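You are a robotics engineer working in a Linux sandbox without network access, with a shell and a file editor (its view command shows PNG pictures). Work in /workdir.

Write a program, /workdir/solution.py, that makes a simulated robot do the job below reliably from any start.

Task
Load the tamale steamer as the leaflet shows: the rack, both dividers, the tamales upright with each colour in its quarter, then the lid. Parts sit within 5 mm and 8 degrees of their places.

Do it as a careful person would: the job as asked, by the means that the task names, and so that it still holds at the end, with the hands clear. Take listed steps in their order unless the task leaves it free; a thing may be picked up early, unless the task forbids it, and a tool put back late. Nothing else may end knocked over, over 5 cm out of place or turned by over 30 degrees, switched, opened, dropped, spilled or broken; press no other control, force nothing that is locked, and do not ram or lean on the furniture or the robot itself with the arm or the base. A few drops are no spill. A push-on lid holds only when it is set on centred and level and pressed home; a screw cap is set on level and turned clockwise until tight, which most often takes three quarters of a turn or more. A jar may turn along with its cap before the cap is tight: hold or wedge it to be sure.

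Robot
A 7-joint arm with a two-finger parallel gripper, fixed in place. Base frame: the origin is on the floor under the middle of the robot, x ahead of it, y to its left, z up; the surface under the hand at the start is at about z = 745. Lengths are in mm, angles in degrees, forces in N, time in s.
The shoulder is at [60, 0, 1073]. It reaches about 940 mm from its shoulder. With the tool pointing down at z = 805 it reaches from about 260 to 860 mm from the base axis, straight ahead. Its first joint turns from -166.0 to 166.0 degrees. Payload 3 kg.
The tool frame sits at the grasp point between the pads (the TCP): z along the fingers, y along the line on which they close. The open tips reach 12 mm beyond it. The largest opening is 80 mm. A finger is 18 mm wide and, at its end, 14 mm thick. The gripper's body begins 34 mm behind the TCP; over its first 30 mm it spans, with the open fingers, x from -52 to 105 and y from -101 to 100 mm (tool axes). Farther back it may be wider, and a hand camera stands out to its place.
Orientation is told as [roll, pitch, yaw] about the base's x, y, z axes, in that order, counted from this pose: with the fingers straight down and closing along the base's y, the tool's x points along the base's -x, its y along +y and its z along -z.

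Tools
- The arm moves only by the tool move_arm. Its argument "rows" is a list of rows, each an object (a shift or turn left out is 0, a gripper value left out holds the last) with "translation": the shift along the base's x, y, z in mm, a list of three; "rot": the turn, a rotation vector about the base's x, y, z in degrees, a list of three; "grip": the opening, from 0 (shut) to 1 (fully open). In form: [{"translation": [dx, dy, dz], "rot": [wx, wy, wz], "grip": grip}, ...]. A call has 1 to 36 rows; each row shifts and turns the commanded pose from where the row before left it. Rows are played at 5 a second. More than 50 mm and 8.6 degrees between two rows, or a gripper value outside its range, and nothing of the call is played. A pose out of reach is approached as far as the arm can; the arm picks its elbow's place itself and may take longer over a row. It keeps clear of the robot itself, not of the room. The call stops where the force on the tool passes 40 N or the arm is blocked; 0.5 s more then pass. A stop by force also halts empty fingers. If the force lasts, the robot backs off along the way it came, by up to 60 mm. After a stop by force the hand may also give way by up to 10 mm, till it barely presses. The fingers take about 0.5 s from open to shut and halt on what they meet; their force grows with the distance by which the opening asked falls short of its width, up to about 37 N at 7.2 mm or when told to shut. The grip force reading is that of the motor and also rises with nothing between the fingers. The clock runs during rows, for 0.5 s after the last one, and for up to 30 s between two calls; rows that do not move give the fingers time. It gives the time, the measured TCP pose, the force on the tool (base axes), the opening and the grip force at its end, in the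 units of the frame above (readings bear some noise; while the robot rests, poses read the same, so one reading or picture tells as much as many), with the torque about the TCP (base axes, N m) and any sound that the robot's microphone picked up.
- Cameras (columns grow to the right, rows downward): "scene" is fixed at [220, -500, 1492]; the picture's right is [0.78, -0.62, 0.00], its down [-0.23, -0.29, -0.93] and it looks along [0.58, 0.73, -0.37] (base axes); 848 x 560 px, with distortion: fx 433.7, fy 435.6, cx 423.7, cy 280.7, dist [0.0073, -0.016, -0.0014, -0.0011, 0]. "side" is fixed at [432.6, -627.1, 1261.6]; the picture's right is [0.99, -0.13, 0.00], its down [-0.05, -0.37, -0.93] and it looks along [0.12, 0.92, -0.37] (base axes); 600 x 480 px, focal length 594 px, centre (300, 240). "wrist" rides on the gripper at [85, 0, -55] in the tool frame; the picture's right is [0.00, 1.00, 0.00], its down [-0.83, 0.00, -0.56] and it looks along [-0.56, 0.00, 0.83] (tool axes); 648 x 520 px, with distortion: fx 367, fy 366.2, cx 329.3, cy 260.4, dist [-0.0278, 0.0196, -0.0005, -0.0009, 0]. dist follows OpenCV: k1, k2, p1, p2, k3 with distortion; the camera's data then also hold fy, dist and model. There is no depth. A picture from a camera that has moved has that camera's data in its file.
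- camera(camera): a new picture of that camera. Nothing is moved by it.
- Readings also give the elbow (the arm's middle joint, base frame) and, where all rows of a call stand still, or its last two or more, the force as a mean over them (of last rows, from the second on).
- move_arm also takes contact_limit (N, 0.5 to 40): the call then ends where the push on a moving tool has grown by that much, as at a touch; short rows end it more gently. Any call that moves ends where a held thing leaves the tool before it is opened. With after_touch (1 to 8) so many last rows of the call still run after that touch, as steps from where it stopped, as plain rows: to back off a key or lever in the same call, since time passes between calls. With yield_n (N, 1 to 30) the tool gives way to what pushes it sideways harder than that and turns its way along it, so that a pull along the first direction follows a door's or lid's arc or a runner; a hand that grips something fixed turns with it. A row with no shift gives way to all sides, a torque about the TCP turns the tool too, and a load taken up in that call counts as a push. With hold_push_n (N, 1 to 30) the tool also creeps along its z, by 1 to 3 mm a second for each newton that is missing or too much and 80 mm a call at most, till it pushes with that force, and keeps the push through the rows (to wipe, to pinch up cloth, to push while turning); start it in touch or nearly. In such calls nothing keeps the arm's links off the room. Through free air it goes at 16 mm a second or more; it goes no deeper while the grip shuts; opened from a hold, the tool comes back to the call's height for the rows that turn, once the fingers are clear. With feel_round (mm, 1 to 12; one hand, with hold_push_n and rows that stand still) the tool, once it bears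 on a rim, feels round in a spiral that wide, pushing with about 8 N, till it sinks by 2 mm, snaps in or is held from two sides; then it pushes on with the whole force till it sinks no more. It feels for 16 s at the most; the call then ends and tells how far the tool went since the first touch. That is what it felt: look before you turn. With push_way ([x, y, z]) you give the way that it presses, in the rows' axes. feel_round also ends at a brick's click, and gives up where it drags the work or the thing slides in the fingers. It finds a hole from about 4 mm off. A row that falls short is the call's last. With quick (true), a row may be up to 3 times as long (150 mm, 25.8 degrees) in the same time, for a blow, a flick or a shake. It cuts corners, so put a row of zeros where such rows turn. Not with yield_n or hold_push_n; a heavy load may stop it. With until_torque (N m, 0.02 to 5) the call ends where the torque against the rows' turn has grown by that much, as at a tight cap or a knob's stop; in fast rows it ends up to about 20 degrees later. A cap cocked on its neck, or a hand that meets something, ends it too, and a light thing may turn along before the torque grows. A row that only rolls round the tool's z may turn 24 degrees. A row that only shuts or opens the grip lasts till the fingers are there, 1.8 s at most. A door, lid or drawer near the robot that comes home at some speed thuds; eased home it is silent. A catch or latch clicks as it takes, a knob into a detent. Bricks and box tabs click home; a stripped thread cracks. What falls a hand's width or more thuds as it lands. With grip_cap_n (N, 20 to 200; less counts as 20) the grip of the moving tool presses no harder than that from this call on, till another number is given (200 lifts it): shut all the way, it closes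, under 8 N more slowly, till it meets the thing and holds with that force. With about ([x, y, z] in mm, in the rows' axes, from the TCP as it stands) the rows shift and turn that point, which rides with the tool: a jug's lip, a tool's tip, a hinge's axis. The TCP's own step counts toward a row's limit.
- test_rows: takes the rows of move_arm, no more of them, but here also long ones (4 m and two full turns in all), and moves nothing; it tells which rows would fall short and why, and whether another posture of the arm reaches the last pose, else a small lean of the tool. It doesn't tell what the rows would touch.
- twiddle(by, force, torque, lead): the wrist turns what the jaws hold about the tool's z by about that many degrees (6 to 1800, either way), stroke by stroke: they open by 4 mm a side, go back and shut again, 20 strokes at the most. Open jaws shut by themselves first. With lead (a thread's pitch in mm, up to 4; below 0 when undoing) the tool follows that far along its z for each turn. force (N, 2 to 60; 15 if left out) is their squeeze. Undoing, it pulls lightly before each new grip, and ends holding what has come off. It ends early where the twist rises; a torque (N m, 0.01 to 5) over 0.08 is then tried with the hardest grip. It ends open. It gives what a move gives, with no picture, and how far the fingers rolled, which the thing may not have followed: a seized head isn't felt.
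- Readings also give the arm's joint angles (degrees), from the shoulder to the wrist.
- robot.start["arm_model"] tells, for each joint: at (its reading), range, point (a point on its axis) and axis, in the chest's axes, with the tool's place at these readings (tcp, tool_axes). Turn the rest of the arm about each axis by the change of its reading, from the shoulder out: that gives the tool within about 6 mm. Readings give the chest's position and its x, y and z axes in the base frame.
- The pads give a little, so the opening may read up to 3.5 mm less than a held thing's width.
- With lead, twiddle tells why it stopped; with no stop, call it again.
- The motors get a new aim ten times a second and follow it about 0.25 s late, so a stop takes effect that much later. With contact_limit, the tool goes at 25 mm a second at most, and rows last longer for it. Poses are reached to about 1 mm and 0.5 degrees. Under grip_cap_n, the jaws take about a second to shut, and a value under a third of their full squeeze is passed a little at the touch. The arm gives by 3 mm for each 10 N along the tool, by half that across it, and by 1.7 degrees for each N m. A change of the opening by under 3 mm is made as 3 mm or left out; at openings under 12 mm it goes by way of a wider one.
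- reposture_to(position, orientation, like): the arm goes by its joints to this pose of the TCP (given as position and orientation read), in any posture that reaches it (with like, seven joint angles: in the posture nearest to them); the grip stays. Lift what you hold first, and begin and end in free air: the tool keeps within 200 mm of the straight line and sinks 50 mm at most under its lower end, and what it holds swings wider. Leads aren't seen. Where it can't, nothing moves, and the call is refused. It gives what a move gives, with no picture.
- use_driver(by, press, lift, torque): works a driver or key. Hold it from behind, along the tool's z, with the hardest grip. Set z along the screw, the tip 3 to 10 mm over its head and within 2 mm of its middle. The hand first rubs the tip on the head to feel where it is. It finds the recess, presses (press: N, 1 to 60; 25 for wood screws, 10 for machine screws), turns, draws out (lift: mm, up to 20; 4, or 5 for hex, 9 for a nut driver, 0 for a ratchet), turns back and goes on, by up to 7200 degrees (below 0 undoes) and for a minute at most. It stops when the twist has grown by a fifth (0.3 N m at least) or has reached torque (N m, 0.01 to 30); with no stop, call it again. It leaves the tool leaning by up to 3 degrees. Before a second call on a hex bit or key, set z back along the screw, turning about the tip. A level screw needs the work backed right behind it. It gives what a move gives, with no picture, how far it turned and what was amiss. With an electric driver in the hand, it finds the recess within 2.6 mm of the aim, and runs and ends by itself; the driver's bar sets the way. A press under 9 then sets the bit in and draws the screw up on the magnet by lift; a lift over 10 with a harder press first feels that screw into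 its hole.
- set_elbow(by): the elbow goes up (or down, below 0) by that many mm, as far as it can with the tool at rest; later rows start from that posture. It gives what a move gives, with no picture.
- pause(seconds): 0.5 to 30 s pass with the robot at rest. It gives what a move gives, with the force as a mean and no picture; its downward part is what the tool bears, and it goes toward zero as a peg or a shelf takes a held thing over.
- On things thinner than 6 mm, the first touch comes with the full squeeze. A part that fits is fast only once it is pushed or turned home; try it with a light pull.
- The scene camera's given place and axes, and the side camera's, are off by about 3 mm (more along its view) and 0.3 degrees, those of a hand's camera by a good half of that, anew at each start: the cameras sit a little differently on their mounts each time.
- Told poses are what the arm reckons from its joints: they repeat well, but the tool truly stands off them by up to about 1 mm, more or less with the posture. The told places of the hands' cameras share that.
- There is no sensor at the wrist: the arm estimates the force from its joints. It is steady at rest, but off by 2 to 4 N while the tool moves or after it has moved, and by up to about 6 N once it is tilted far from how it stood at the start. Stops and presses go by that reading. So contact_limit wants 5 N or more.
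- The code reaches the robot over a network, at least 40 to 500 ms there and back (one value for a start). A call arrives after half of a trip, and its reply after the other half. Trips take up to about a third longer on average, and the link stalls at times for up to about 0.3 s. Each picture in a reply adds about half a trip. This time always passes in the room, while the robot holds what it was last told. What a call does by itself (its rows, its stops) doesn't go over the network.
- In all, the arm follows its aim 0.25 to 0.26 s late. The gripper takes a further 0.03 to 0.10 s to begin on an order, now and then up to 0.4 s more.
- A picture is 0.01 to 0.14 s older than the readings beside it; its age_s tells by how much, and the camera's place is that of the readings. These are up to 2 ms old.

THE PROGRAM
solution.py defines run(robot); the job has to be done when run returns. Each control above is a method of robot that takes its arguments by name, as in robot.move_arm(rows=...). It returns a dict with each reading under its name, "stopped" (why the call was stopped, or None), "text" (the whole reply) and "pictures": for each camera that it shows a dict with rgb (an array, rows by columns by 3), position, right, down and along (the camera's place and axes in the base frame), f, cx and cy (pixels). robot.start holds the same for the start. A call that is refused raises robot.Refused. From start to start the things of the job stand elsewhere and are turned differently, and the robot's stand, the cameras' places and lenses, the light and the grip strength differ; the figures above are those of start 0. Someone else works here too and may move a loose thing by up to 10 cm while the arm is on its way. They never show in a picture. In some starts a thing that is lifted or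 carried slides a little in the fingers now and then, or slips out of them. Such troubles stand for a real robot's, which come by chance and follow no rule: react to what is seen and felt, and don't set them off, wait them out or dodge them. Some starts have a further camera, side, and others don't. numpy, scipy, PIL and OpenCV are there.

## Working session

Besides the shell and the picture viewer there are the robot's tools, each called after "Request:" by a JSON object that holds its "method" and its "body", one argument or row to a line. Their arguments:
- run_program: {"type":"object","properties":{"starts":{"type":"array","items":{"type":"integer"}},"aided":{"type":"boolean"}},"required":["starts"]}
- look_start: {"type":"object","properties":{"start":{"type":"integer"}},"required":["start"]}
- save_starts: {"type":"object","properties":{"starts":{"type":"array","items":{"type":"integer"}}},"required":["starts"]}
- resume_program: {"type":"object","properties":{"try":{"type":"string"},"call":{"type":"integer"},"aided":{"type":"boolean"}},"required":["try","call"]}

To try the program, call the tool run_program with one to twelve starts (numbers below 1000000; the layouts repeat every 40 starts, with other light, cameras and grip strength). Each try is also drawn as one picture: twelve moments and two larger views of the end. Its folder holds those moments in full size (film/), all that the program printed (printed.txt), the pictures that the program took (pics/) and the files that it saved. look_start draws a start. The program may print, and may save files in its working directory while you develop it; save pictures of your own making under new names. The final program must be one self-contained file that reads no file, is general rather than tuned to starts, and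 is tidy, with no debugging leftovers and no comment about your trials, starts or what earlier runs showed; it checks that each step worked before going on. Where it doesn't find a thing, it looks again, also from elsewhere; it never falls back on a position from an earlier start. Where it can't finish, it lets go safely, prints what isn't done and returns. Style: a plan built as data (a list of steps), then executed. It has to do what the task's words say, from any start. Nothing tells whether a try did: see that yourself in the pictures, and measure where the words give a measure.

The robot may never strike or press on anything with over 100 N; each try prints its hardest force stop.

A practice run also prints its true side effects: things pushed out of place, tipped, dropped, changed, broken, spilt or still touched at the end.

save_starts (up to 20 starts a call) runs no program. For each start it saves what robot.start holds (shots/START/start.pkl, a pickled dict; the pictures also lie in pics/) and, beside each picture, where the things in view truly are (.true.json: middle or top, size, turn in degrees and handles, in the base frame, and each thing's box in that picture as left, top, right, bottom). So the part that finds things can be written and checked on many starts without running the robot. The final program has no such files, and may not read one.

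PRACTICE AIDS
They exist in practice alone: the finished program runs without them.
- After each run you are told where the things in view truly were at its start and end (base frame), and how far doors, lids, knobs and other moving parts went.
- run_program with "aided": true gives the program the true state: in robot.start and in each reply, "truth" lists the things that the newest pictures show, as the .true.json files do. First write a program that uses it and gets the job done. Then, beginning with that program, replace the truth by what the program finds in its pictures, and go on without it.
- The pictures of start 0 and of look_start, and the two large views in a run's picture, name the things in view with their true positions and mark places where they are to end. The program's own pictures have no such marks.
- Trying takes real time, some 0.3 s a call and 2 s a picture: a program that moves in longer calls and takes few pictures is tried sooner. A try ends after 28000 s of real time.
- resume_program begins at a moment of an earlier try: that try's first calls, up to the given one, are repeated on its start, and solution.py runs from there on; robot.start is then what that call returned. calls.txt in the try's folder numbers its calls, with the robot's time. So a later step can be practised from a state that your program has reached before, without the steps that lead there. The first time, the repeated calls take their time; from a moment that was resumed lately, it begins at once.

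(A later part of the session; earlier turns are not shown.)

```bash
cd /workdir; ls dev dev/src; wc -l dev/src/*; cat dev/src/40_hand.py
```

```text
dev:
__pycache__
base.py
build.py
cal21.npy
cam.py
colours.pkl
colours.py
colplot.py
dbg.py
devlog.py
e1.py
e2.py
e3.py
ed.py
exp1.py
exp2.py
final.py
leafplane.npy
m1.png
m2.png
main.py
mont.py
mounts.pkl
moved.py
moved0.py
page.png
place_stats.py
rec.py
score.py
src
src_ctx3
src_ctx4
summ.py
summ2.py
t1.py
t2.py
t3.py
t4.py
t5.py
t6.py
t7.py
t8.py
t9.py
test_find.py
tile.py
tune.py
wrapper.py

dev/src:
10_geometry.py
20_vision.py
30_parts.py
35_find.py
40_hand.py
45_things.py
50_arm.py
60_job.py
  104 dev/src/10_geometry.py
  225 dev/src/20_vision.py
  102 dev/src/30_parts.py
  229 dev/src/35_find.py
  154 dev/src/40_hand.py
  193 dev/src/45_things.py
  117 dev/src/50_arm.py
  601 dev/src/60_job.py
 1725 total
# ---------------------------------------------------------------- the hand and the room it needs

DOWN = np.diag([-1.0, 1.0, -1.0])  # tool axes with the fingers straight down
FULL_OPENING = 80.0
SHORTEST_REACH, LONGEST_REACH = 225.0, 712.0  # from the shoulder to the wrist's middle
TWIST_RANGE = (-108.0, 198.0)


def box_skin(low, high, step):
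    """Points on the faces of a box."""
    points = lattice(*(np.linspace(a, b, int(np.ceil(abs(b - a) / step)) + 1) for a, b in zip(low, high)))
    return points[np.any(np.isclose(points, low) | np.isclose(points, high), axis=1)]


PALM = np.concatenate([box_skin((-20, -101, -34), (20, 101, -44), 12), box_skin((-29, -101, -70), (29, 101, -100), 30),
                       box_skin((-53, -18, -44), (-30, 18, -81), 18), box_skin((75, -22, -48), (97, 22, -60), 12),
                       box_skin((30, -22, -68), (110, 22, -82), 20)])


def finger_skin(gap):
    """Points on the two fingers: a straight pad, then a shank that flares outward."""
    points = [(x, side * (gap / 2 + y), z) for side in (1, -1) for x in (-9, -3, 3, 9)
              for y, z in ((0, 12), (7, 12), (14.5, 12), (0, 0), (14.5, 3), (14.5, -6), (20, -14), (26, -22), (26, -34))]
    return np.array(points, float)


def finger_outlines(gap):
    """Corner sets whose hulls cover the fingers in the hand camera's picture."""
    pad = lattice((-9.5, 9.5), (gap / 2 - 1, gap / 2 + 15), (-8, 12))
    shank = np.r_[pad[pad[:, 2] < 0], lattice((-11, 11), (gap / 2 + 6, gap / 2 + 27), (-21, -34))]
    return [corners * (1, side, 1) for corners in (pad, shank) for side in (1, -1)]


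def tool_pose(place, yaw, lean=(0, 0, 0)):
    return Pose(place, turn(lean) @ about_z(yaw) @ DOWN)


def yaw_and_lean(tool):
    lean = swing(-UP, tool.axis)
    return heading((lean.T @ tool.R @ DOWN)[:, 0]), turn_of(lean)


@dataclass
class Solid:
    """An obstacle: a box between two corners, or a turned body with a (height, radius) profile."""
    pose: Pose
    low: tuple = None
    high: tuple = None
    profile: tuple = None
    hollow: bool = False  # the room outside the profile is solid, as round the inside of a pot

    def distance(self, points):
        local = (points - self.pose.p) @ self.pose.R
        if self.profile is None:
            beyond = np.maximum(self.low - local, local - self.high)
        else:
            heights, radii = zip(*self.profile)
            across = np.hypot(local[:, 0], local[:, 1]) - np.interp(local[:, 2], heights, radii)
            beyond = np.c_[-across if self.hollow else across,
                           np.maximum(heights[0] - local[:, 2], local[:, 2] - heights[-1])]
        return np.linalg.norm(np.maximum(beyond, 0), axis=1) + np.minimum(beyond.max(1), 0)


def drum(pose, radius, height, hollow=False):
    return Solid(pose, profile=((0, radius), (height, radius)), hollow=hollow)


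@dataclass
class Posture:
    wrist: np.ndarray  # the wrist's middle
    inward: np.ndarray  # from the tool's axis to the wrist's middle
    stretch: float  # from the shoulder to the wrist's middle
    bend: float  # of the hand, down from the forearm's line
    roll: float  # of the forearm, to either side
    twist: float  # of the last joint, from where the hand camera faces the robot


class Links:
    """A rough model of the arm, with the elbow up."""

    def __init__(self, shoulder):
        self.shoulder = np.array(shoulder, float)
        self.dead_ends = []

    def forearm(self, wrist, offset=0.0):
        """The direction from the wrist to the elbow; the forearm's own axis is 12 degrees steeper."""
        home = self.shoulder - wrist
        length = np.linalg.norm(home)
        rise = np.arccos(np.clip((393 ** 2 + length ** 2 - 327 ** 2) / (2 * 393 * length), -1, 1)) + np.radians(offset)
        return np.cos(rise) * home / length + np.sin(rise) * square_to(home / length, UP)

    def posture(self, tool):
        back = tool(-207 * UP)
        inward = straight = square_to(tool.axis, self.shoulder - back)
        for _ in range(2):
            forearm = self.forearm(back + 88 * inward, 12)
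            bend = forearm @ straight
            inward = square_to(tool.axis, forearm + max(0.0, 0.3 - bend) * straight)
        wrist = back + 88 * inward
        return Posture(wrist, inward, np.linalg.norm(wrist - self.shoulder), np.degrees(np.arcsin(bend)),
                       np.degrees(np.arccos(min(inward @ straight, 1))), wrap(heading(inward @ tool.R) - 45) + 45)

    def azimuth(self, tool):
        return heading(tool(-207 * UP) - self.shoulder)

    def strain(self, tool):
        """A cost that grows near the arm's limits and where it has stuck, and is infinite beyond the limits."""
        arm = self.posture(tool)
        margin, inner = min(arm.twist - TWIST_RANGE[0], TWIST_RANGE[1] - arm.twist), apart(arm.wrist, self.shoulder)
        if not SHORTEST_REACH < arm.stretch < LONGEST_REACH + 0.5 or margin < 0 or inner < 140 or arm.bend < -22:
            return np.inf
        stuck = sum(tool.resembles(pose, 120, 35) for pose in self.dead_ends)
        return (max(0, arm.stretch - 680) / 4 + max(0, 35 + arm.roll / 2 - margin) / 8 + max(0, 230 - inner) / 8
                + max(0, 10 - arm.bend) * (1 + arm.roll / 15) / 4 + 25 * stuck)

    def pulled_in(self, tool):
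        """The pose, drawn towards the shoulder as far as it takes to be in reach."""
        for _ in range(3):
            excess = self.posture(tool).stretch - LONGEST_REACH
            if excess <= 0:
                break
            tool = tool.shifted(excess * unit((self.shoulder - tool.p) * (1, 1, 0)))
        return tool

    def balls(self, tool):
        """Middles and radii of balls that cover the wrist and the forearm."""
        arm = self.posture(tool)
        wrist, sideways, forearm = arm.wrist, np.cross(tool.axis, arm.inward), self.forearm(arm.wrist)
        middles = [tool(-125 * UP), tool(-170 * UP), tool(-230 * UP), wrist]
        middles += [wrist + side * 70 * sideways + along * forearm for side in (1, -1) for along in (0, 70)]
        middles += [wrist + along * forearm for along in (90, 170, 250)]
        return np.array(middles), np.array([50, 50, 55, 58] + [52] * 4 + [62] * 3, float)

    def clearances(self, tool, gap, solids, load=np.zeros((0, 3))):
        """The least distance to each solid from the arm, the hand and the points of its load."""
        middles, radii = self.balls(tool)
        points = np.r_[middles, tool(np.r_[PALM, finger_skin(gap), load])]
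        radii = np.pad(radii, (0, len(points) - len(radii)))
        return np.array([(solid.distance(points) - radii).min() for solid in solids])

    def way(self, start, goal, stride, swing_per_row=8.0):
        """Poses one row apart on a straight line, easing in and out, with the wrist inside its range."""
        (yaw0, lean0), (yaw1, lean1) = yaw_and_lean(start), yaw_and_lean(goal)
        rough = self.posture(goal).twist - self.posture(start).twist + wrap(self.azimuth(goal) - self.azimuth(start))
        change = rough + wrap(yaw1 - yaw0 - rough)
        rows = max(np.linalg.norm(goal.p - start.p) / stride, (abs(change) + np.linalg.norm(lean1 - lean0)) / swing_per_row)
        if rows < 0.001:
            return []
        count = int(np.ceil(1.5 * rows)) + 1
        shares = [t * t * (3 - 2 * t) for t in np.arange(1, count + 1) / count]
        return [self.pulled_in(tool_pose(start.p + t * (goal.p - start.p), yaw0 + t * change, lean0 + t * (lean1 - lean0)))
                for t in shares]
```

```bash
cd /workdir; cat dev/src/10_geometry.py dev/src/45_things.py
```

```text
import itertools
from dataclasses import dataclass

import cv2
import numpy as np
from scipy.optimize import least_squares
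from scipy.spatial import cKDTree
from scipy.spatial.transform import Rotation

# ---------------------------------------------------------------- geometry
# Lengths are in mm, angles in degrees. A part's own frame lies in the middle of its foot, z up.

UP = np.array([0.0, 0.0, 1.0])


def unit(vector):
    return vector / (np.linalg.norm(vector, axis=-1, keepdims=True) + 1e-12)


def square_to(axis, vector):
    """The direction of a vector's part across an axis."""
    return unit(vector - (vector @ axis) * axis)


def turn(vector):
    """Rotation matrix of a rotation vector."""
    return Rotation.from_rotvec(vector, degrees=True).as_matrix()


def turn_of(matrix):
    """Rotation vector of a rotation matrix."""
    return Rotation.from_matrix(matrix).as_rotvec(degrees=True)


def about_z(angle):
    return turn([0.0, 0.0, angle])


def direction(angle):
    return about_z(angle)[:, 0]


def heading(vector):
    return np.degrees(np.arctan2(vector[1], vector[0]))


def wrap(angle, period=360.0):
    return (angle + period / 2) % period - period / 2


def apart(a, b):
    """Level distance between points."""
    return np.linalg.norm((np.asarray(a) - b)[..., :2], axis=-1)


def swing(a, b):
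    """The shortest rotation that takes the direction a to b."""
    axis = np.cross(a, b)
    return turn(unit(axis) * np.degrees(np.arctan2(np.linalg.norm(axis), a @ b)))


class Pose:
    """A place p and axes R; `a @ b` chains two poses and `a(points)` maps points."""

    def __init__(self, p=(0, 0, 0), R=np.eye(3)):
        self.p, self.R = np.array(p, float), np.array(R, float)

    def __matmul__(self, other):
        return Pose(self(other.p), self.R @ other.R)

    def __call__(self, points):
        return np.asarray(points, float) @ self.R.T + self.p

    @property
    def inverse(self):
        return Pose(-self.p @ self.R, self.R.T)

    @property
    def axis(self):
        return self.R[:, 2]

    @property
    def yaw(self):
        return heading(swing(self.axis, UP) @ self.R[:, 0])

    @property
    def tilt(self):
        return np.degrees(np.arccos(np.clip(self.axis[2], -1, 1)))

    def shifted(self, shift):
        return Pose(self.p + shift, self.R)

    def nudged(self, change):
        """Shifted by the first three numbers and turned by the last three, in the outer axes."""
        return Pose(self.p + change[:3], turn(change[3:]) @ self.R)

    def change_to(self, other):
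        return np.r_[other.p - self.p, turn_of(other.R @ self.R.T)]

    def resembles(self, other, distance, angle):
        change = self.change_to(other)
        return np.linalg.norm(change[:3]) < distance and np.linalg.norm(change[3:]) < angle


# ---------------------------------------------------------------- the loose parts

@dataclass
class Grip:
    """A tool pose in the part's frame, and what taking the part like this is good for."""
    tool: Pose
    cost: float = 0.0
    use: str = "load"  # or "stand" or "lay", to set a tamale down for a better grip


def grip_at(place, spin, slant=0.0, roll=0.0):
    return Pose(place, about_z(spin) @ turn([roll, 0, 0]) @ turn([0, slant, 0]) @ DOWN)


class Part:
    """A loose part. Each kind tells its room (solids, skin), its grips, and how it is seen.

    `pose` is None while it is not known, and `seat` is its place in the pot's frame. `widths` are
    the finger gaps that hold it, and `opening` is the gap with which to approach and leave it."""

    def __init__(self, name, seat=None):
        self.name, self.seat, self.pose, self.board = name, seat, None, None
        self.loaded = self.underway = False
        self.insertions = self.misses = 0

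    def outlook(self, tool):
        """The tool pose from behind which the part shows well before it is gripped."""
        return tool

    def sits(self, pose):
        """Whether a pose in the pot's frame is good enough. The margin shrinks as corrections fail."""
        return apart(pose.p, self.seat.p) < min(3.3 + 0.4 * self.misses, 4.8)


class Rack(Part):
    widths, opening = (18, 24), 42
    skin = np.r_[circle(RACK_RADIUS, 0, 24), circle(RACK_RADIUS, RACK_DECK, 24), circle(15, RACK_HEIGHT, 4)]

    def solids(self):
        return [drum(self.pose, RACK_RADIUS, RACK_DECK), Solid(self.pose, (-11, -11, 0), (11, 11, RACK_HEIGHT))]

    def grips(self):
        yield [Grip(grip_at((RACK_HEIGHT + 3) * UP, spin)) for spin in range(0, 360, 90)]

    def find(self, views, near, reach):
        return find_rack(views, near, reach)

    def refit(self, view, guess):
        pose = fit_rack(view, guess)
        return pose and pose @ Pose(R=about_z(90 * round(wrap(guess.yaw - pose.yaw) / 90)))

    def refit_held(self, view, guess, tool, narrowing):
        return self.refit(view, guess)

    def sits(self, pose):
        """The dividers centre and turn the rack, so it only has to stand on the floor."""
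        return pose.tilt < 3 and abs(pose.p[2] - self.seat.p[2]) < 4


class Divider(Part):
    widths, opening = (0.6, 4), 22
    skin = box_skin((-DIVIDER_HALF, -1, 0), (DIVIDER_HALF, 1, DIVIDER_HEIGHT), 15)

    def __init__(self, name, holder, offsets):
        super().__init__(name)
        self.holder, self.offsets = Pose(holder), offsets

    def solids(self):
        return [Solid(self.pose, (-DIVIDER_HALF, -1, 0), (DIVIDER_HALF, 1, DIVIDER_HEIGHT))]

    def grips(self):
        def grips(slants, rolls):
            return [Grip(grip_at((side * offset, 0, DIVIDER_HEIGHT - 9 + 0.45 * abs(slant)), spin, slant, roll),
                         offset / 10 + abs(slant) / 3 + 2 * abs(roll))
                    for side in (1, -1) for offset in self.offsets for spin in (0, 180) for slant in slants for roll in rolls]
        yield grips((0, 7, -7, 14, -14), (0,))
        yield grips((7, -7, 14, -14, 20, -20), (0, 1.5, -1.5, 3, -3))

    def outlook(self, tool):
        side = -np.sign(self.pose.R[2, 1]) if self.pose.tilt > 8 else 1
        return Pose(self.pose((0, -45 * side, DIVIDER_HEIGHT)) + 25 * tool.R[:, 0], tool.R)

    def find(self, views, near, reach):
        near = Pose(near.p, about_z(near.yaw))
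        return (find_divider(views, near, (15, 30), range(-9, 10, 3), range(-44, 45, 4))
                or find_divider(views, near, reach, range(-90, 90, 4)))

    def refit(self, view, guess):
        """A lean shows only from the side; a slight one is left out, keeping the top edge's place."""
        lean = 1.5 if abs(guess.inverse(view.camera.p)[1]) > 30 else 0
        pose = best_fit(divider_shape, [view], [guess], (2, 2, 0, lean, 0, 1), 0.35, frame=about_z(guess.yaw))
        if pose and pose.tilt < 2:
            upright = Pose(np.r_[pose(DIVIDER_HEIGHT * UP)[:2], pose.p[2]], about_z(pose.yaw))
            return fit(divider_shape, [view], upright, (1, 1, 0, 0, 0, 0.5), (2, 0.7))
        return pose

    def refit_held(self, view, guess, tool, narrowing):
        """The camera sees a held divider edge on, which tells nothing."""
        return guess

    def sits(self, pose):
        """The top edge has some play in the rack's slot."""
        return apart(pose(DIVIDER_HEIGHT * UP), self.seat.p) < 6 and pose.tilt < 4 and abs(wrap(pose.yaw - self.seat.yaw, 180)) < 3.5


class Tamale(Part):
    widths = (23, 40)
    skin = np.concatenate([circle(radius, height, 16) for height, radius in TAMALE_PROFILE])
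    tight_opening = 35.0  # between its neighbours in the pot

    def __init__(self, colour):
        super().__init__(colour + " tamale")
        self.colour, self.shape = colour, tamale_shape(colour)

    @property
    def opening(self):
        return self.tight_opening if self.loaded else 52

    def solids(self):
        return [Solid(self.pose, profile=TAMALE_PROFILE)]

    def grips(self, pose=None):
        pose = pose or self.pose
        if self.loaded:
            yield [Grip(grip_at((TAMALE_HEIGHT + 3.5) * UP + aside * direction(spin), spin), abs(aside) / 2)
                   for spin in range(0, 360, 5) for aside in (0, 2, -2, 4, -4)]
        elif pose.tilt < 45:
            spins = range(0, 360, 15)
            yield [Grip(grip_at((TAMALE_HEIGHT - 1) * UP, spin)) for spin in spins]
            yield [Grip(grip_at(80 * UP, spin, side * slant), slant / 10, "stand")
                   for spin in spins for slant in (0, 15, 25, 35, 45) for side in (1, -1)]
        else:
            upward = heading(pose.R[2])
            sides = ((upward, 1), (upward + 180, -1))
            yield [Grip(grip_at(78 * UP, spin, side * slant), slant / 10, "stand") for spin, side in sides for slant in (45, 55)]
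            yield [Grip(grip_at(height * UP, spin, side * slant), abs(slant - 90) / 10 + (height - 50) / 6, "lay")
                   for spin, side in sides for slant in range(45, 136, 15) for height in (50, 64, 78)]

    def refit(self, view, guess):
        if self.loaded:
            cap = cap_shape(self.colour)
            pose = best_fit(cap, [view], search(cap, [view], guess, (12, 12), 2, blur=2), (1.5, 1.5, 0, 0, 0, 0), 0.35, blurs=(2, 0.7))
            return pose if pose and agreement(cap, [view], pose, self.colour) > 0.7 else None
        if guess.tilt < 45:
            tries = [(grounded(view, self.board, Pose(guess.p), guess(TAMALE_HEIGHT * UP)), (2.5, 2.5, 0, 0, 0, 0), 0.5)]
        else:
            level = lying(middle_of(guess), heading(guess.axis))
            tries = [(grounded(view, self.board, level, middle_of(level), TAMALE_RADIUS), (3, 3, 0, 0, 0, 3), 0.65),
                     ([guess], (3, 3, 3, 3, 3, 3), 0.6)]
        for guesses, spread, least in tries:
            pose = best_fit(self.shape, [view], guesses, spread, 0.3)
            if pose and tamale_quality(view, self.colour, pose) > least:
                return Pose(pose.p, swing(UP, pose.axis))
        return None

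    def refit_held(self, view, guess, tool, narrowing):
        """The top tapers, so the finger gap tells a small slide better than the picture does."""
        guess = guess @ Pose(-narrowing / 0.58 * UP)
        pose = fit(self.shape, [view], guess, (5, 0.6, 5, 0.6, 6, 0), (8, 4, 2, 0.7), tool.R)
        _, _, slide, _, tip, _ = (tool.inverse @ guess).change_to(tool.inverse @ pose)
        if abs(slide) < 3.5 and abs(tip) < 3:
            pose = fit(self.shape, [view], guess, (2, 0.6, 0, 0.6, 0, 0), (8, 4, 2, 0.7), tool.R)
        return pose if tamale_quality(view, self.colour, pose) > 0.6 else None


class Lid(Part):
    widths, opening = (24, 35), 52
    skin = np.r_[circle(LID_RADIUS, 0, 24), circle(KNOB_RADIUS, LID_HEIGHT, 6)]

    def solids(self):
        return [Solid(self.pose, profile=((0, LID_RADIUS), (9, LID_RADIUS), (22, 20))), drum(self.pose, KNOB_RADIUS, LID_HEIGHT)]

    def grips(self):
        for slants in ((0,), (10, -10, 20, -20, 30)):
            yield [Grip(grip_at(43 * UP, spin, slant), abs(slant) / 5) for spin in range(0, 360, 15) for slant in slants]

    def find(self, views, near, reach):
        return find_lid(views, near, reach)

    def refit(self, view, guess):
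        pose = best_fit(lid_shape, [view], [guess], (3, 3, 2, 1, 1, 0), 0.5)
        if pose and pose.p[2] < BOARD_TOP + 7 and pose.tilt < 3.5:
            level = grounded(view, self.board, Pose(pose.p), pose.p)
            return best_fit(lid_shape, [view], level, (1, 1, 0, 0, 0, 0), 0.5, blurs=(2, 0.7)) or pose
        return pose

    def refit_held(self, view, guess, tool, narrowing):
        return best_fit(lid_shape, [view], [guess], (1.5, 0.7, 2, 1, 2, 0), 0.3, blurs=(8, 4, 2, 0.7), frame=tool.R)

    def sits(self, pose):
        return super().sits(pose) and pose.tilt < 1.8 and abs(pose.p[2] - self.seat.p[2]) < 4
```

```bash
cd /workdir; cat dev/src/50_arm.py; sed -n 1,260p dev/src/60_job.py
```

```text
# ---------------------------------------------------------------- moving the arm

TOUCH = 7.0  # N


class Setback(Exception):
    """Something went wrong that a fresh look and another try may cure."""


class Lost(Setback):
    """The held part has left the fingers, about at this pose."""

    def __init__(self, part, pose):
        super().__init__(f"the {part.name} slipped out of the fingers")
        self.part, self.pose = part, pose


def rows_through(poses):
    return [{"translation": (b.p - a.p).tolist(), "rot": turn_of(b.R @ a.R.T).tolist()} for a, b in zip(poses, poses[1:])]


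class Arm:
    def __init__(self, robot):
        self.robot = robot
        self.links = Links(np.add(robot.start["chest position"], robot.start["arm_model"]["point"][1]))
        self.held, self.in_hand, self.held_gap = None, None, 0.0
        self.read(robot.start)
        self.camera = self.pose.inverse @ View(robot.start["pictures"]["wrist"]).told
        self.mount, self.cast = Pose(), (0, 0)

    def read(self, reply):
        self.pose = Pose(reply["position"], Rotation.from_euler("xyz", reply["orientation"], degrees=True).as_matrix() @ DOWN)
        self.aim, self.gap = self.pose, reply["finger_gap"]
        if self.held and self.gap < 0.45 * self.held_gap:
            part, self.held = self.held, None
            raise Lost(part, self.pose @ self.in_hand)

    @property
    def load(self):
        """Points on the held part, in the tool frame."""
        return self.in_hand(self.held.skin) if self.held else np.zeros((0, 3))

    @property
    def narrowing(self):
        """How far the fingers have closed in on the held part since it was last measured."""
        return self.held_gap - self.gap if self.held_gap > self.gap + 0.25 else 0.0

    def play(self, poses, **options):
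        """Moves through the poses; returns why it stopped early, or None."""
        rows = rows_through([self.aim] + poses)
        for first in range(0, len(rows), 36):
            try:
                reply = self.robot.move_arm(rows=rows[first:first + 36], **options)
            except self.robot.Refused as refusal:
                raise Setback(f"the arm refused a move ({refusal})")
            LOG.move(self, reply, poses[-1], options)  #DEV
            self.read(reply)
            if reply["stopped"]:
                return reply["stopped"]
        if poses and np.linalg.norm(poses[-1].p - self.pose.p) < 3:
            self.aim = self.pose.nudged(self.pose.change_to(poses[-1]) / 2)
        return None

    def follow(self, poses):
        """Moves through free air."""
        stopped = self.play(poses)
        if stopped or (poses and not self.pose.resembles(poses[-1], 8, 5)):
            self.links.dead_ends.append(self.pose)
            raise Setback(f"the arm did not get where it should ({stopped or 'out of reach'})")

    def move(self, goal, stride=30.0):
        self.follow(self.links.way(self.pose, goal, stride))

    def creep(self, goal):
        """Goes slowly to the goal and stops at a touch; tells whether it touched."""
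        change = self.pose.change_to(goal)
        count = int(np.linalg.norm(change) / 5) + 1
        return bool(self.play([self.pose.nudged(change * (i + 1) / count) for i in range(count)], contact_limit=TOUCH))

    def lower(self, goal, beyond=0.0, slack=2.0):
        """Lowers the tool to the goal, or till it touches from `slack` above to `beyond` under it."""
        touched = np.inf
        for _ in range(4):
            if not self.creep(goal.shifted(-beyond * UP)) or self.pose.p[2] < goal.p[2] + slack:
                return
            again, touched = abs(self.pose.p[2] - touched) < 4, self.pose.p[2]
            self.move(self.pose.shifted(8 * UP))
            if again:
                break
        raise Setback(f"something is in the way, {touched - goal.p[2]:.0f} mm above the goal")

    def grip(self, opening):
        still = {"translation": [0, 0, 0], "rot": [0, 0, 0], "grip": float(np.clip(opening / FULL_OPENING, 0, 1))}
        reply = self.robot.move_arm(rows=[still] * 2)
        LOG.move(self, reply, self.pose, {"grip": opening})  #DEV
        self.read(reply)

    def reaches(self, poses):
        """Asks the robot whether it can go through these poses."""
        sparse = [self.pose] + poses[::-1][::max(4, len(poses) // 30 + 1)][::-1]
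        try:
            return "fall short" not in self.robot.test_rows(rows=rows_through(sparse))["text"]
        except self.robot.Refused:
            return False

    def view(self, hide_load=False):
        picture = self.robot.camera(camera="wrist")["pictures"]["wrist"]
        hidden = finger_outlines(self.gap) + ([self.load] if hide_load and self.held else [])
        return View(picture, [self.pose(corners) for corners in hidden], self.mount, self.cast)

    def viewpoint(self, target, yaw, pitch, distance):
        """The tool pose from which the hand camera looks down at a target at this pitch."""
        upright = np.degrees(np.arcsin(self.camera.axis[2]))
        axes = about_z(yaw) @ turn([0, pitch - upright, 0]) @ DOWN
        return Pose(target - axes @ (distance * self.camera.axis + self.camera.p), axes)


# ---------------------------------------------------------------- the job

HOVER = 75.0  # the last look is taken from this far above a grip
HEADROOM = 22.0  # between the pot's rim and whatever crosses the table
TRIES = 6


class Job:
    def __init__(self, robot):
        self.robot, self.arm = robot, Arm(robot)
        self.links = self.arm.links
        self.board = self.pot = self.leaflet = None
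        self.rack, self.lid = Rack("rack", Pose(POT_FLOOR * UP)), Lid("lid", Pose((POT_HEIGHT - 7.5) * UP))
        self.dividers = {"lower": Divider("lower divider", (-335, 75, 0), (0, 22, 44, 60)),
                         "upper": Divider("upper divider", (-335, 125, 0), (20, 32, 44, 60))}
        self.tamales = [Tamale(colour) for colour in COLOURS for _ in range(2)]
        self.parts = [self.rack, *self.dividers.values(), *self.tamales, self.lid]
        self.surveys = 0

    # ------------------------------------------------------------ room to move

    def leaflet_solids(self):
        if not self.leaflet:
            return []
        page = self.leaflet @ Pose(R=swing(UP, unit(np.array([0, LEAFLET_DEPTH, LEAFLET_HEIGHT]))))
        return [Solid(page, (-LEAFLET_HALF, 0, -100), (LEAFLET_HALF, 200, np.hypot(LEAFLET_DEPTH, LEAFLET_HEIGHT)))]

    def standing_solids(self):
        """All that stands on the board and the table: pegs, leaflet, pot and loose parts."""
        solids = self.leaflet_solids() + [Solid(self.board @ divider.holder, (x - 6, -10, 0), (x + 6, 10, 22))
                                          for divider in self.dividers.values() for x in (-52, 52)]
        if self.pot:
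            solids += [drum(self.pot, POT_OUTSIDE, POT_HEIGHT + 2), Solid(self.pot, (-34, -126, 0), (34, 126, 117))]
        for part in self.parts:
            if part.pose and part is not self.arm.held and (part is self.lid or not part.loaded):
                solids += part.solids()
        return solids

    def obstacles(self):
        """All that the hand and its load must keep clear of outside the pot."""
        return self.standing_solids() + [Solid(self.board, (-900, -300, -200), (900, 700, -BOARD_THICK)),
                                         Solid(self.board, (-BOARD_HALF[0], -BOARD_HALF[1], -50), (*BOARD_HALF, 0))]

    def pot_obstacles(self):
        """All that the hand and its load must keep clear of when they work in the pot."""
        solids = self.leaflet_solids() + [drum(self.pot, POT_INSIDE - 1, POT_HEIGHT, hollow=True)]
        return solids + [solid for tamale in self.tamales if tamale.loaded for solid in tamale.solids()]

    def crowding(self, tool, gap, solids, load=np.zeros((0, 3)), least=2.5):
        """A cost that grows as the hand comes near things and is infinite where it would touch them."""
        clear = self.links.clearances(tool, gap, solids, load)
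        return np.inf if clear.min() < least else (np.maximum(14 - clear, 0) ** 2).sum() / 15

    def effort(self, tool):
        """The cost of a pose that the tool must also be able to rise from."""
        return (max(self.links.strain(tool), self.links.strain(tool.shifted(30 * UP)))
                + np.linalg.norm(self.arm.pose.change_to(tool)[3:]) / 200)

    def route(self, goal):
        """Up, across above everything, and down to the goal."""
        start, load, solids = self.arm.pose, self.arm.load, self.obstacles()
        underside = np.r_[PALM, finger_skin(self.arm.gap), load]
        samples = self.links.way(start, goal, 90, 24) + [start]
        height = BOARD_TOP + POT_HEIGHT + HEADROOM + max(-(underside @ pose.R[2]).min() for pose in samples)
        for extra in range(0, 151, 25):
            first, last = (self.links.pulled_in(pose.shifted(max(0, height + extra - pose.p[2]) * UP)) for pose in (start, goal))
            if all(self.links.clearances(pose, self.arm.gap, solids, load).min() > 12 for pose in self.links.way(first, last, 45, 16)):
                break
        stride = 32 if self.arm.held else 45
        return self.links.way(start, first, 24) + self.links.way(first, last, stride) + self.links.way(last, goal, 18)

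    def travel(self, goal):
        self.arm.follow(self.route(goal))

    def best(self, options):
        """The cheapest (cost, tool pose, ...) option that the robot says it can reach, or None."""
        for option in sorted((o for o in options if np.isfinite(o[0])), key=lambda o: o[0])[:6]:
            if self.arm.reaches(self.route(option[1])):
                return option
        return None

    # ------------------------------------------------------------ looking

    def look(self):
        """A picture by the hand camera, with empty fingers opened out of the way."""
        if not self.arm.held and self.arm.gap < FULL_OPENING - 5:
            self.arm.grip(FULL_OPENING)
        return self.arm.view()

    def look_at(self, target, distance, pitch=87.0, yaw=None, choice=(0, 180, 45, -45, 135, 90, -90)):
        """A picture of a place, from the nearest viewpoint that is free and in reach."""
        yaw = heading(target - self.links.shoulder) if yaw is None else yaw
        solids, options = self.obstacles(), []
        for (rank, extra), flatter in itertools.product(enumerate(choice), (0, 12, 24, 36)):
            tool = self.arm.viewpoint(target, yaw + extra, pitch - flatter, distance)
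            cost = self.links.strain(tool) + rank + flatter / 2
            options.append((cost + self.crowding(tool, FULL_OPENING, solids, self.arm.load, 15), tool))
        option = self.best(options)
        if not option:
            raise Setback("there is no free viewpoint")
        self.travel(option[1])
        return self.look()

    def in_pot(self, pose):
        return bool(apart(pose.p, self.pot.p) < POT_INSIDE)

    def note_tamales(self, view, inside=False):
        """Updates the places of the tamales that a picture shows, outside the pot or inside it."""
        for colour in COLOURS:
            tamales = [t for t in self.tamales if t.colour == colour and t is not self.arm.held
                       and (not t.pose or t.loaded == inside)]
            if not tamales:
                continue
            seen = find_caps(view, colour, self.pot) if inside else find_tamales(view, colour, self.board, self.pot)
            while tamales and seen:
                distance, tamale, pose = min(((apart(middle_of(t.pose), middle_of(p)) if t.pose else 25, t, p)
                                              for t in tamales for p in seen), key=lambda pair: pair[0])
                if distance > 140:
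                    break
                tamale.pose, tamale.loaded = pose, inside
                tamales.remove(tamale)
                seen.remove(pose)

    def note_all(self, views):
        """Looks in the pictures for all that is not yet known."""
        self.pot = self.pot or find_pot(views, self.board, (380, 190))
        self.leaflet = self.leaflet or find_leaflet(views, self.board)
        for part in (self.rack, self.lid):
            part.pose = part.pose or part.find(views, self.board, (520, 240))
        for divider in self.dividers.values():
            divider.pose = divider.pose or find_divider(views, self.board @ divider.holder, (18, 18))
        for view in views if self.pot else []:
            self.note_tamales(view)

    def locate_board(self):
        """Finds the board in the first pictures, or else in pictures from above, and takes its colour."""
        pictures = self.robot.start["pictures"]
        views = [View(pictures["scene"]), View(pictures["wrist"], [self.arm.pose(c) for c in finger_outlines(self.arm.gap)])]
        self.board = find_board(views)
        for azimuth in (0, 45, -45):
            if not self.board:
                self.arm.move(self.arm.viewpoint(550 * direction(azimuth) + TABLE_TOP * UP, azimuth, 75, 470))
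                views.append(self.look())
                self.board = find_board(views)
        if not self.board:
            raise Setback("the board is not in sight")
        for part in self.parts:
            part.board = self.board
        self.arm.cast = colour_cast(self.look_at(self.board.p, 460, yaw=self.board.yaw + 90))
        LOG.say("cast", 100 * np.array(self.arm.cast))  #DEV

    def survey(self, wanted=None):
        """Looks over the table, from more places as long as the pot or a wanted part is missing."""
        rounds = [[(-280, 10), (0, 10), (280, 10)], [(150, 130), (-150, 130), (-150, -130), (150, -130)],
                  [(420, -100), (420, 150), (0, 220), (-420, 150), (-420, -100)]]
        if self.board.inverse(self.arm.pose.p)[0] > 0:
            rounds[0].reverse()
        distance, yaw = ((460, 90), (400, 115), (430, 65))[self.surveys % 3]
        self.surveys += 1
        for places in rounds:
            self.note_all([self.look_at(self.board((u, v, 0)), distance, yaw=self.board.yaw + yaw) for u, v in places])
            LOG.world(self)  #DEV
            if self.pot and all(part.pose for part in wanted or self.parts):
                return
        if not self.pot:
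            raise Setback("the pot is not in sight")

    def relocate(self, part):
        """Finds a part again that is not where it was: near that place, in the pot, or anywhere."""
        places = [part.pose] if part.pose else []
        places += [self.pot @ part.seat] if part.seat and part.insertions else []
        part.pose, part.loaded = None, False
        for near in places:
            view = self.look_at(near.p, 370)
            if isinstance(part, Tamale):
                self.note_tamales(view, self.in_pot(near))
            else:
                part.pose = part.refit(view, near) or part.find([view], near, (130, 130))
            if part.pose:
                break
        else:
            self.survey([part])
        LOG.say("relocated", part.name, LOG.cmp(part.name, part.pose))  #DEV
        if not part.pose:
            raise Setback(f"the {part.name} is not in sight")
        part.loaded = self.in_pot(part.pose)

    def calibrate(self):
        """Measures how the hand camera sits, from three sides of the rack."""
        if not self.rack.pose:
            self.relocate(self.rack)
        views, racks = [], []
        for distance, pitch, extra in ((330, 87, 0), (250, 56, -50), (250, 56, 130)):
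            deck = self.rack.pose(RACK_DECK * UP)
            view = self.look_at(deck, distance, pitch, heading(deck - self.links.shoulder) + extra, (0, 25, -25, 50))
            pose = self.rack.refit(view, self.rack.pose)
            if not pose:
                self.relocate(self.rack)
                raise Setback("the rack was not where it had been")
            self.rack.pose = pose
            views.append(view)
            racks.append(pose)
        mount, misfit = calibrate(views, racks)
        LOG.say("mount", mount.p, turn_of(mount.R), misfit)  #DEV
        if misfit > 1.5:
            raise Setback("the views of the rack disagree")
        self.arm.mount = mount

    def shift_pot(self, pose):
        """Takes a new pose for the pot, and for all that is in it."""
        for part in self.parts:
            if part.loaded:
                part.pose = pose @ self.pot.inverse @ part.pose
        self.pot = pose

    def measure_pot(self):
        """Takes the pot's place and turn from straight above, unless the lid hides it; returns the picture."""
        if self.lid.loaded:
            return self.look_at(self.pot(POT_HEIGHT * UP), 260)
        for distance, reach in ((240, 12), (240, 120), (330, 200), (240, 12)):
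            view = self.look_at(self.pot(POT_HEIGHT * UP), distance)
            pose = find_pot([view], self.pot, (reach, reach))
            if pose:
                moved = apart(pose.p, self.pot.p)
                pose = squared_up(view, centred_on_rim(view, pose))
                LOG.pot(self, view, pose)  #DEV
                self.shift_pot(pose)
                if moved < 20:
                    return view
        raise Setback("the pot is not in sight")

    def check_pot(self, view):
        """Checks the pot's place by what shows of its rim beside the held part, or of its load through the lid."""
        if self.arm.held is self.lid:
            if np.mean([agreement(cap_shape(t.colour), [view], t.pose, t.colour) for t in self.tamales]) > 0.2:
                return
        pose = fit(rim_shape, [view], self.pot, (2, 2, 0, 0, 0, 0), (2, 0.7))
        LOG.pot(self, view, pose)  #DEV
        if agreement(rim_shape, [view], pose, share=0.05) < 0.3 or apart(pose.p, self.pot.p) > 4.5:
            raise Setback("the pot is not where it was")

    def inspect(self, part):
        """Looks whether a part that is in the pot sits in its place."""
        view = self.measure_pot()
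        self.note_tamales(view, inside=True)
        pose = part.refit(view, part.pose)
        LOG.part("check", part, view, pose)  #DEV
        if not pose:
            raise Setback(f"the {part.name} was not in its place")
        part.pose, sits = pose, part.sits(self.pot.inverse @ pose)
        part.misses += not sits
        return sits

    # ------------------------------------------------------------ taking and setting down

    def grip_options(self, part, grips):
        solids, least = (self.pot_obstacles(), -1) if part.loaded else (self.obstacles(), 2.5)
        options = []
        for grip in grips:
            tool = part.pose @ grip.tool
```

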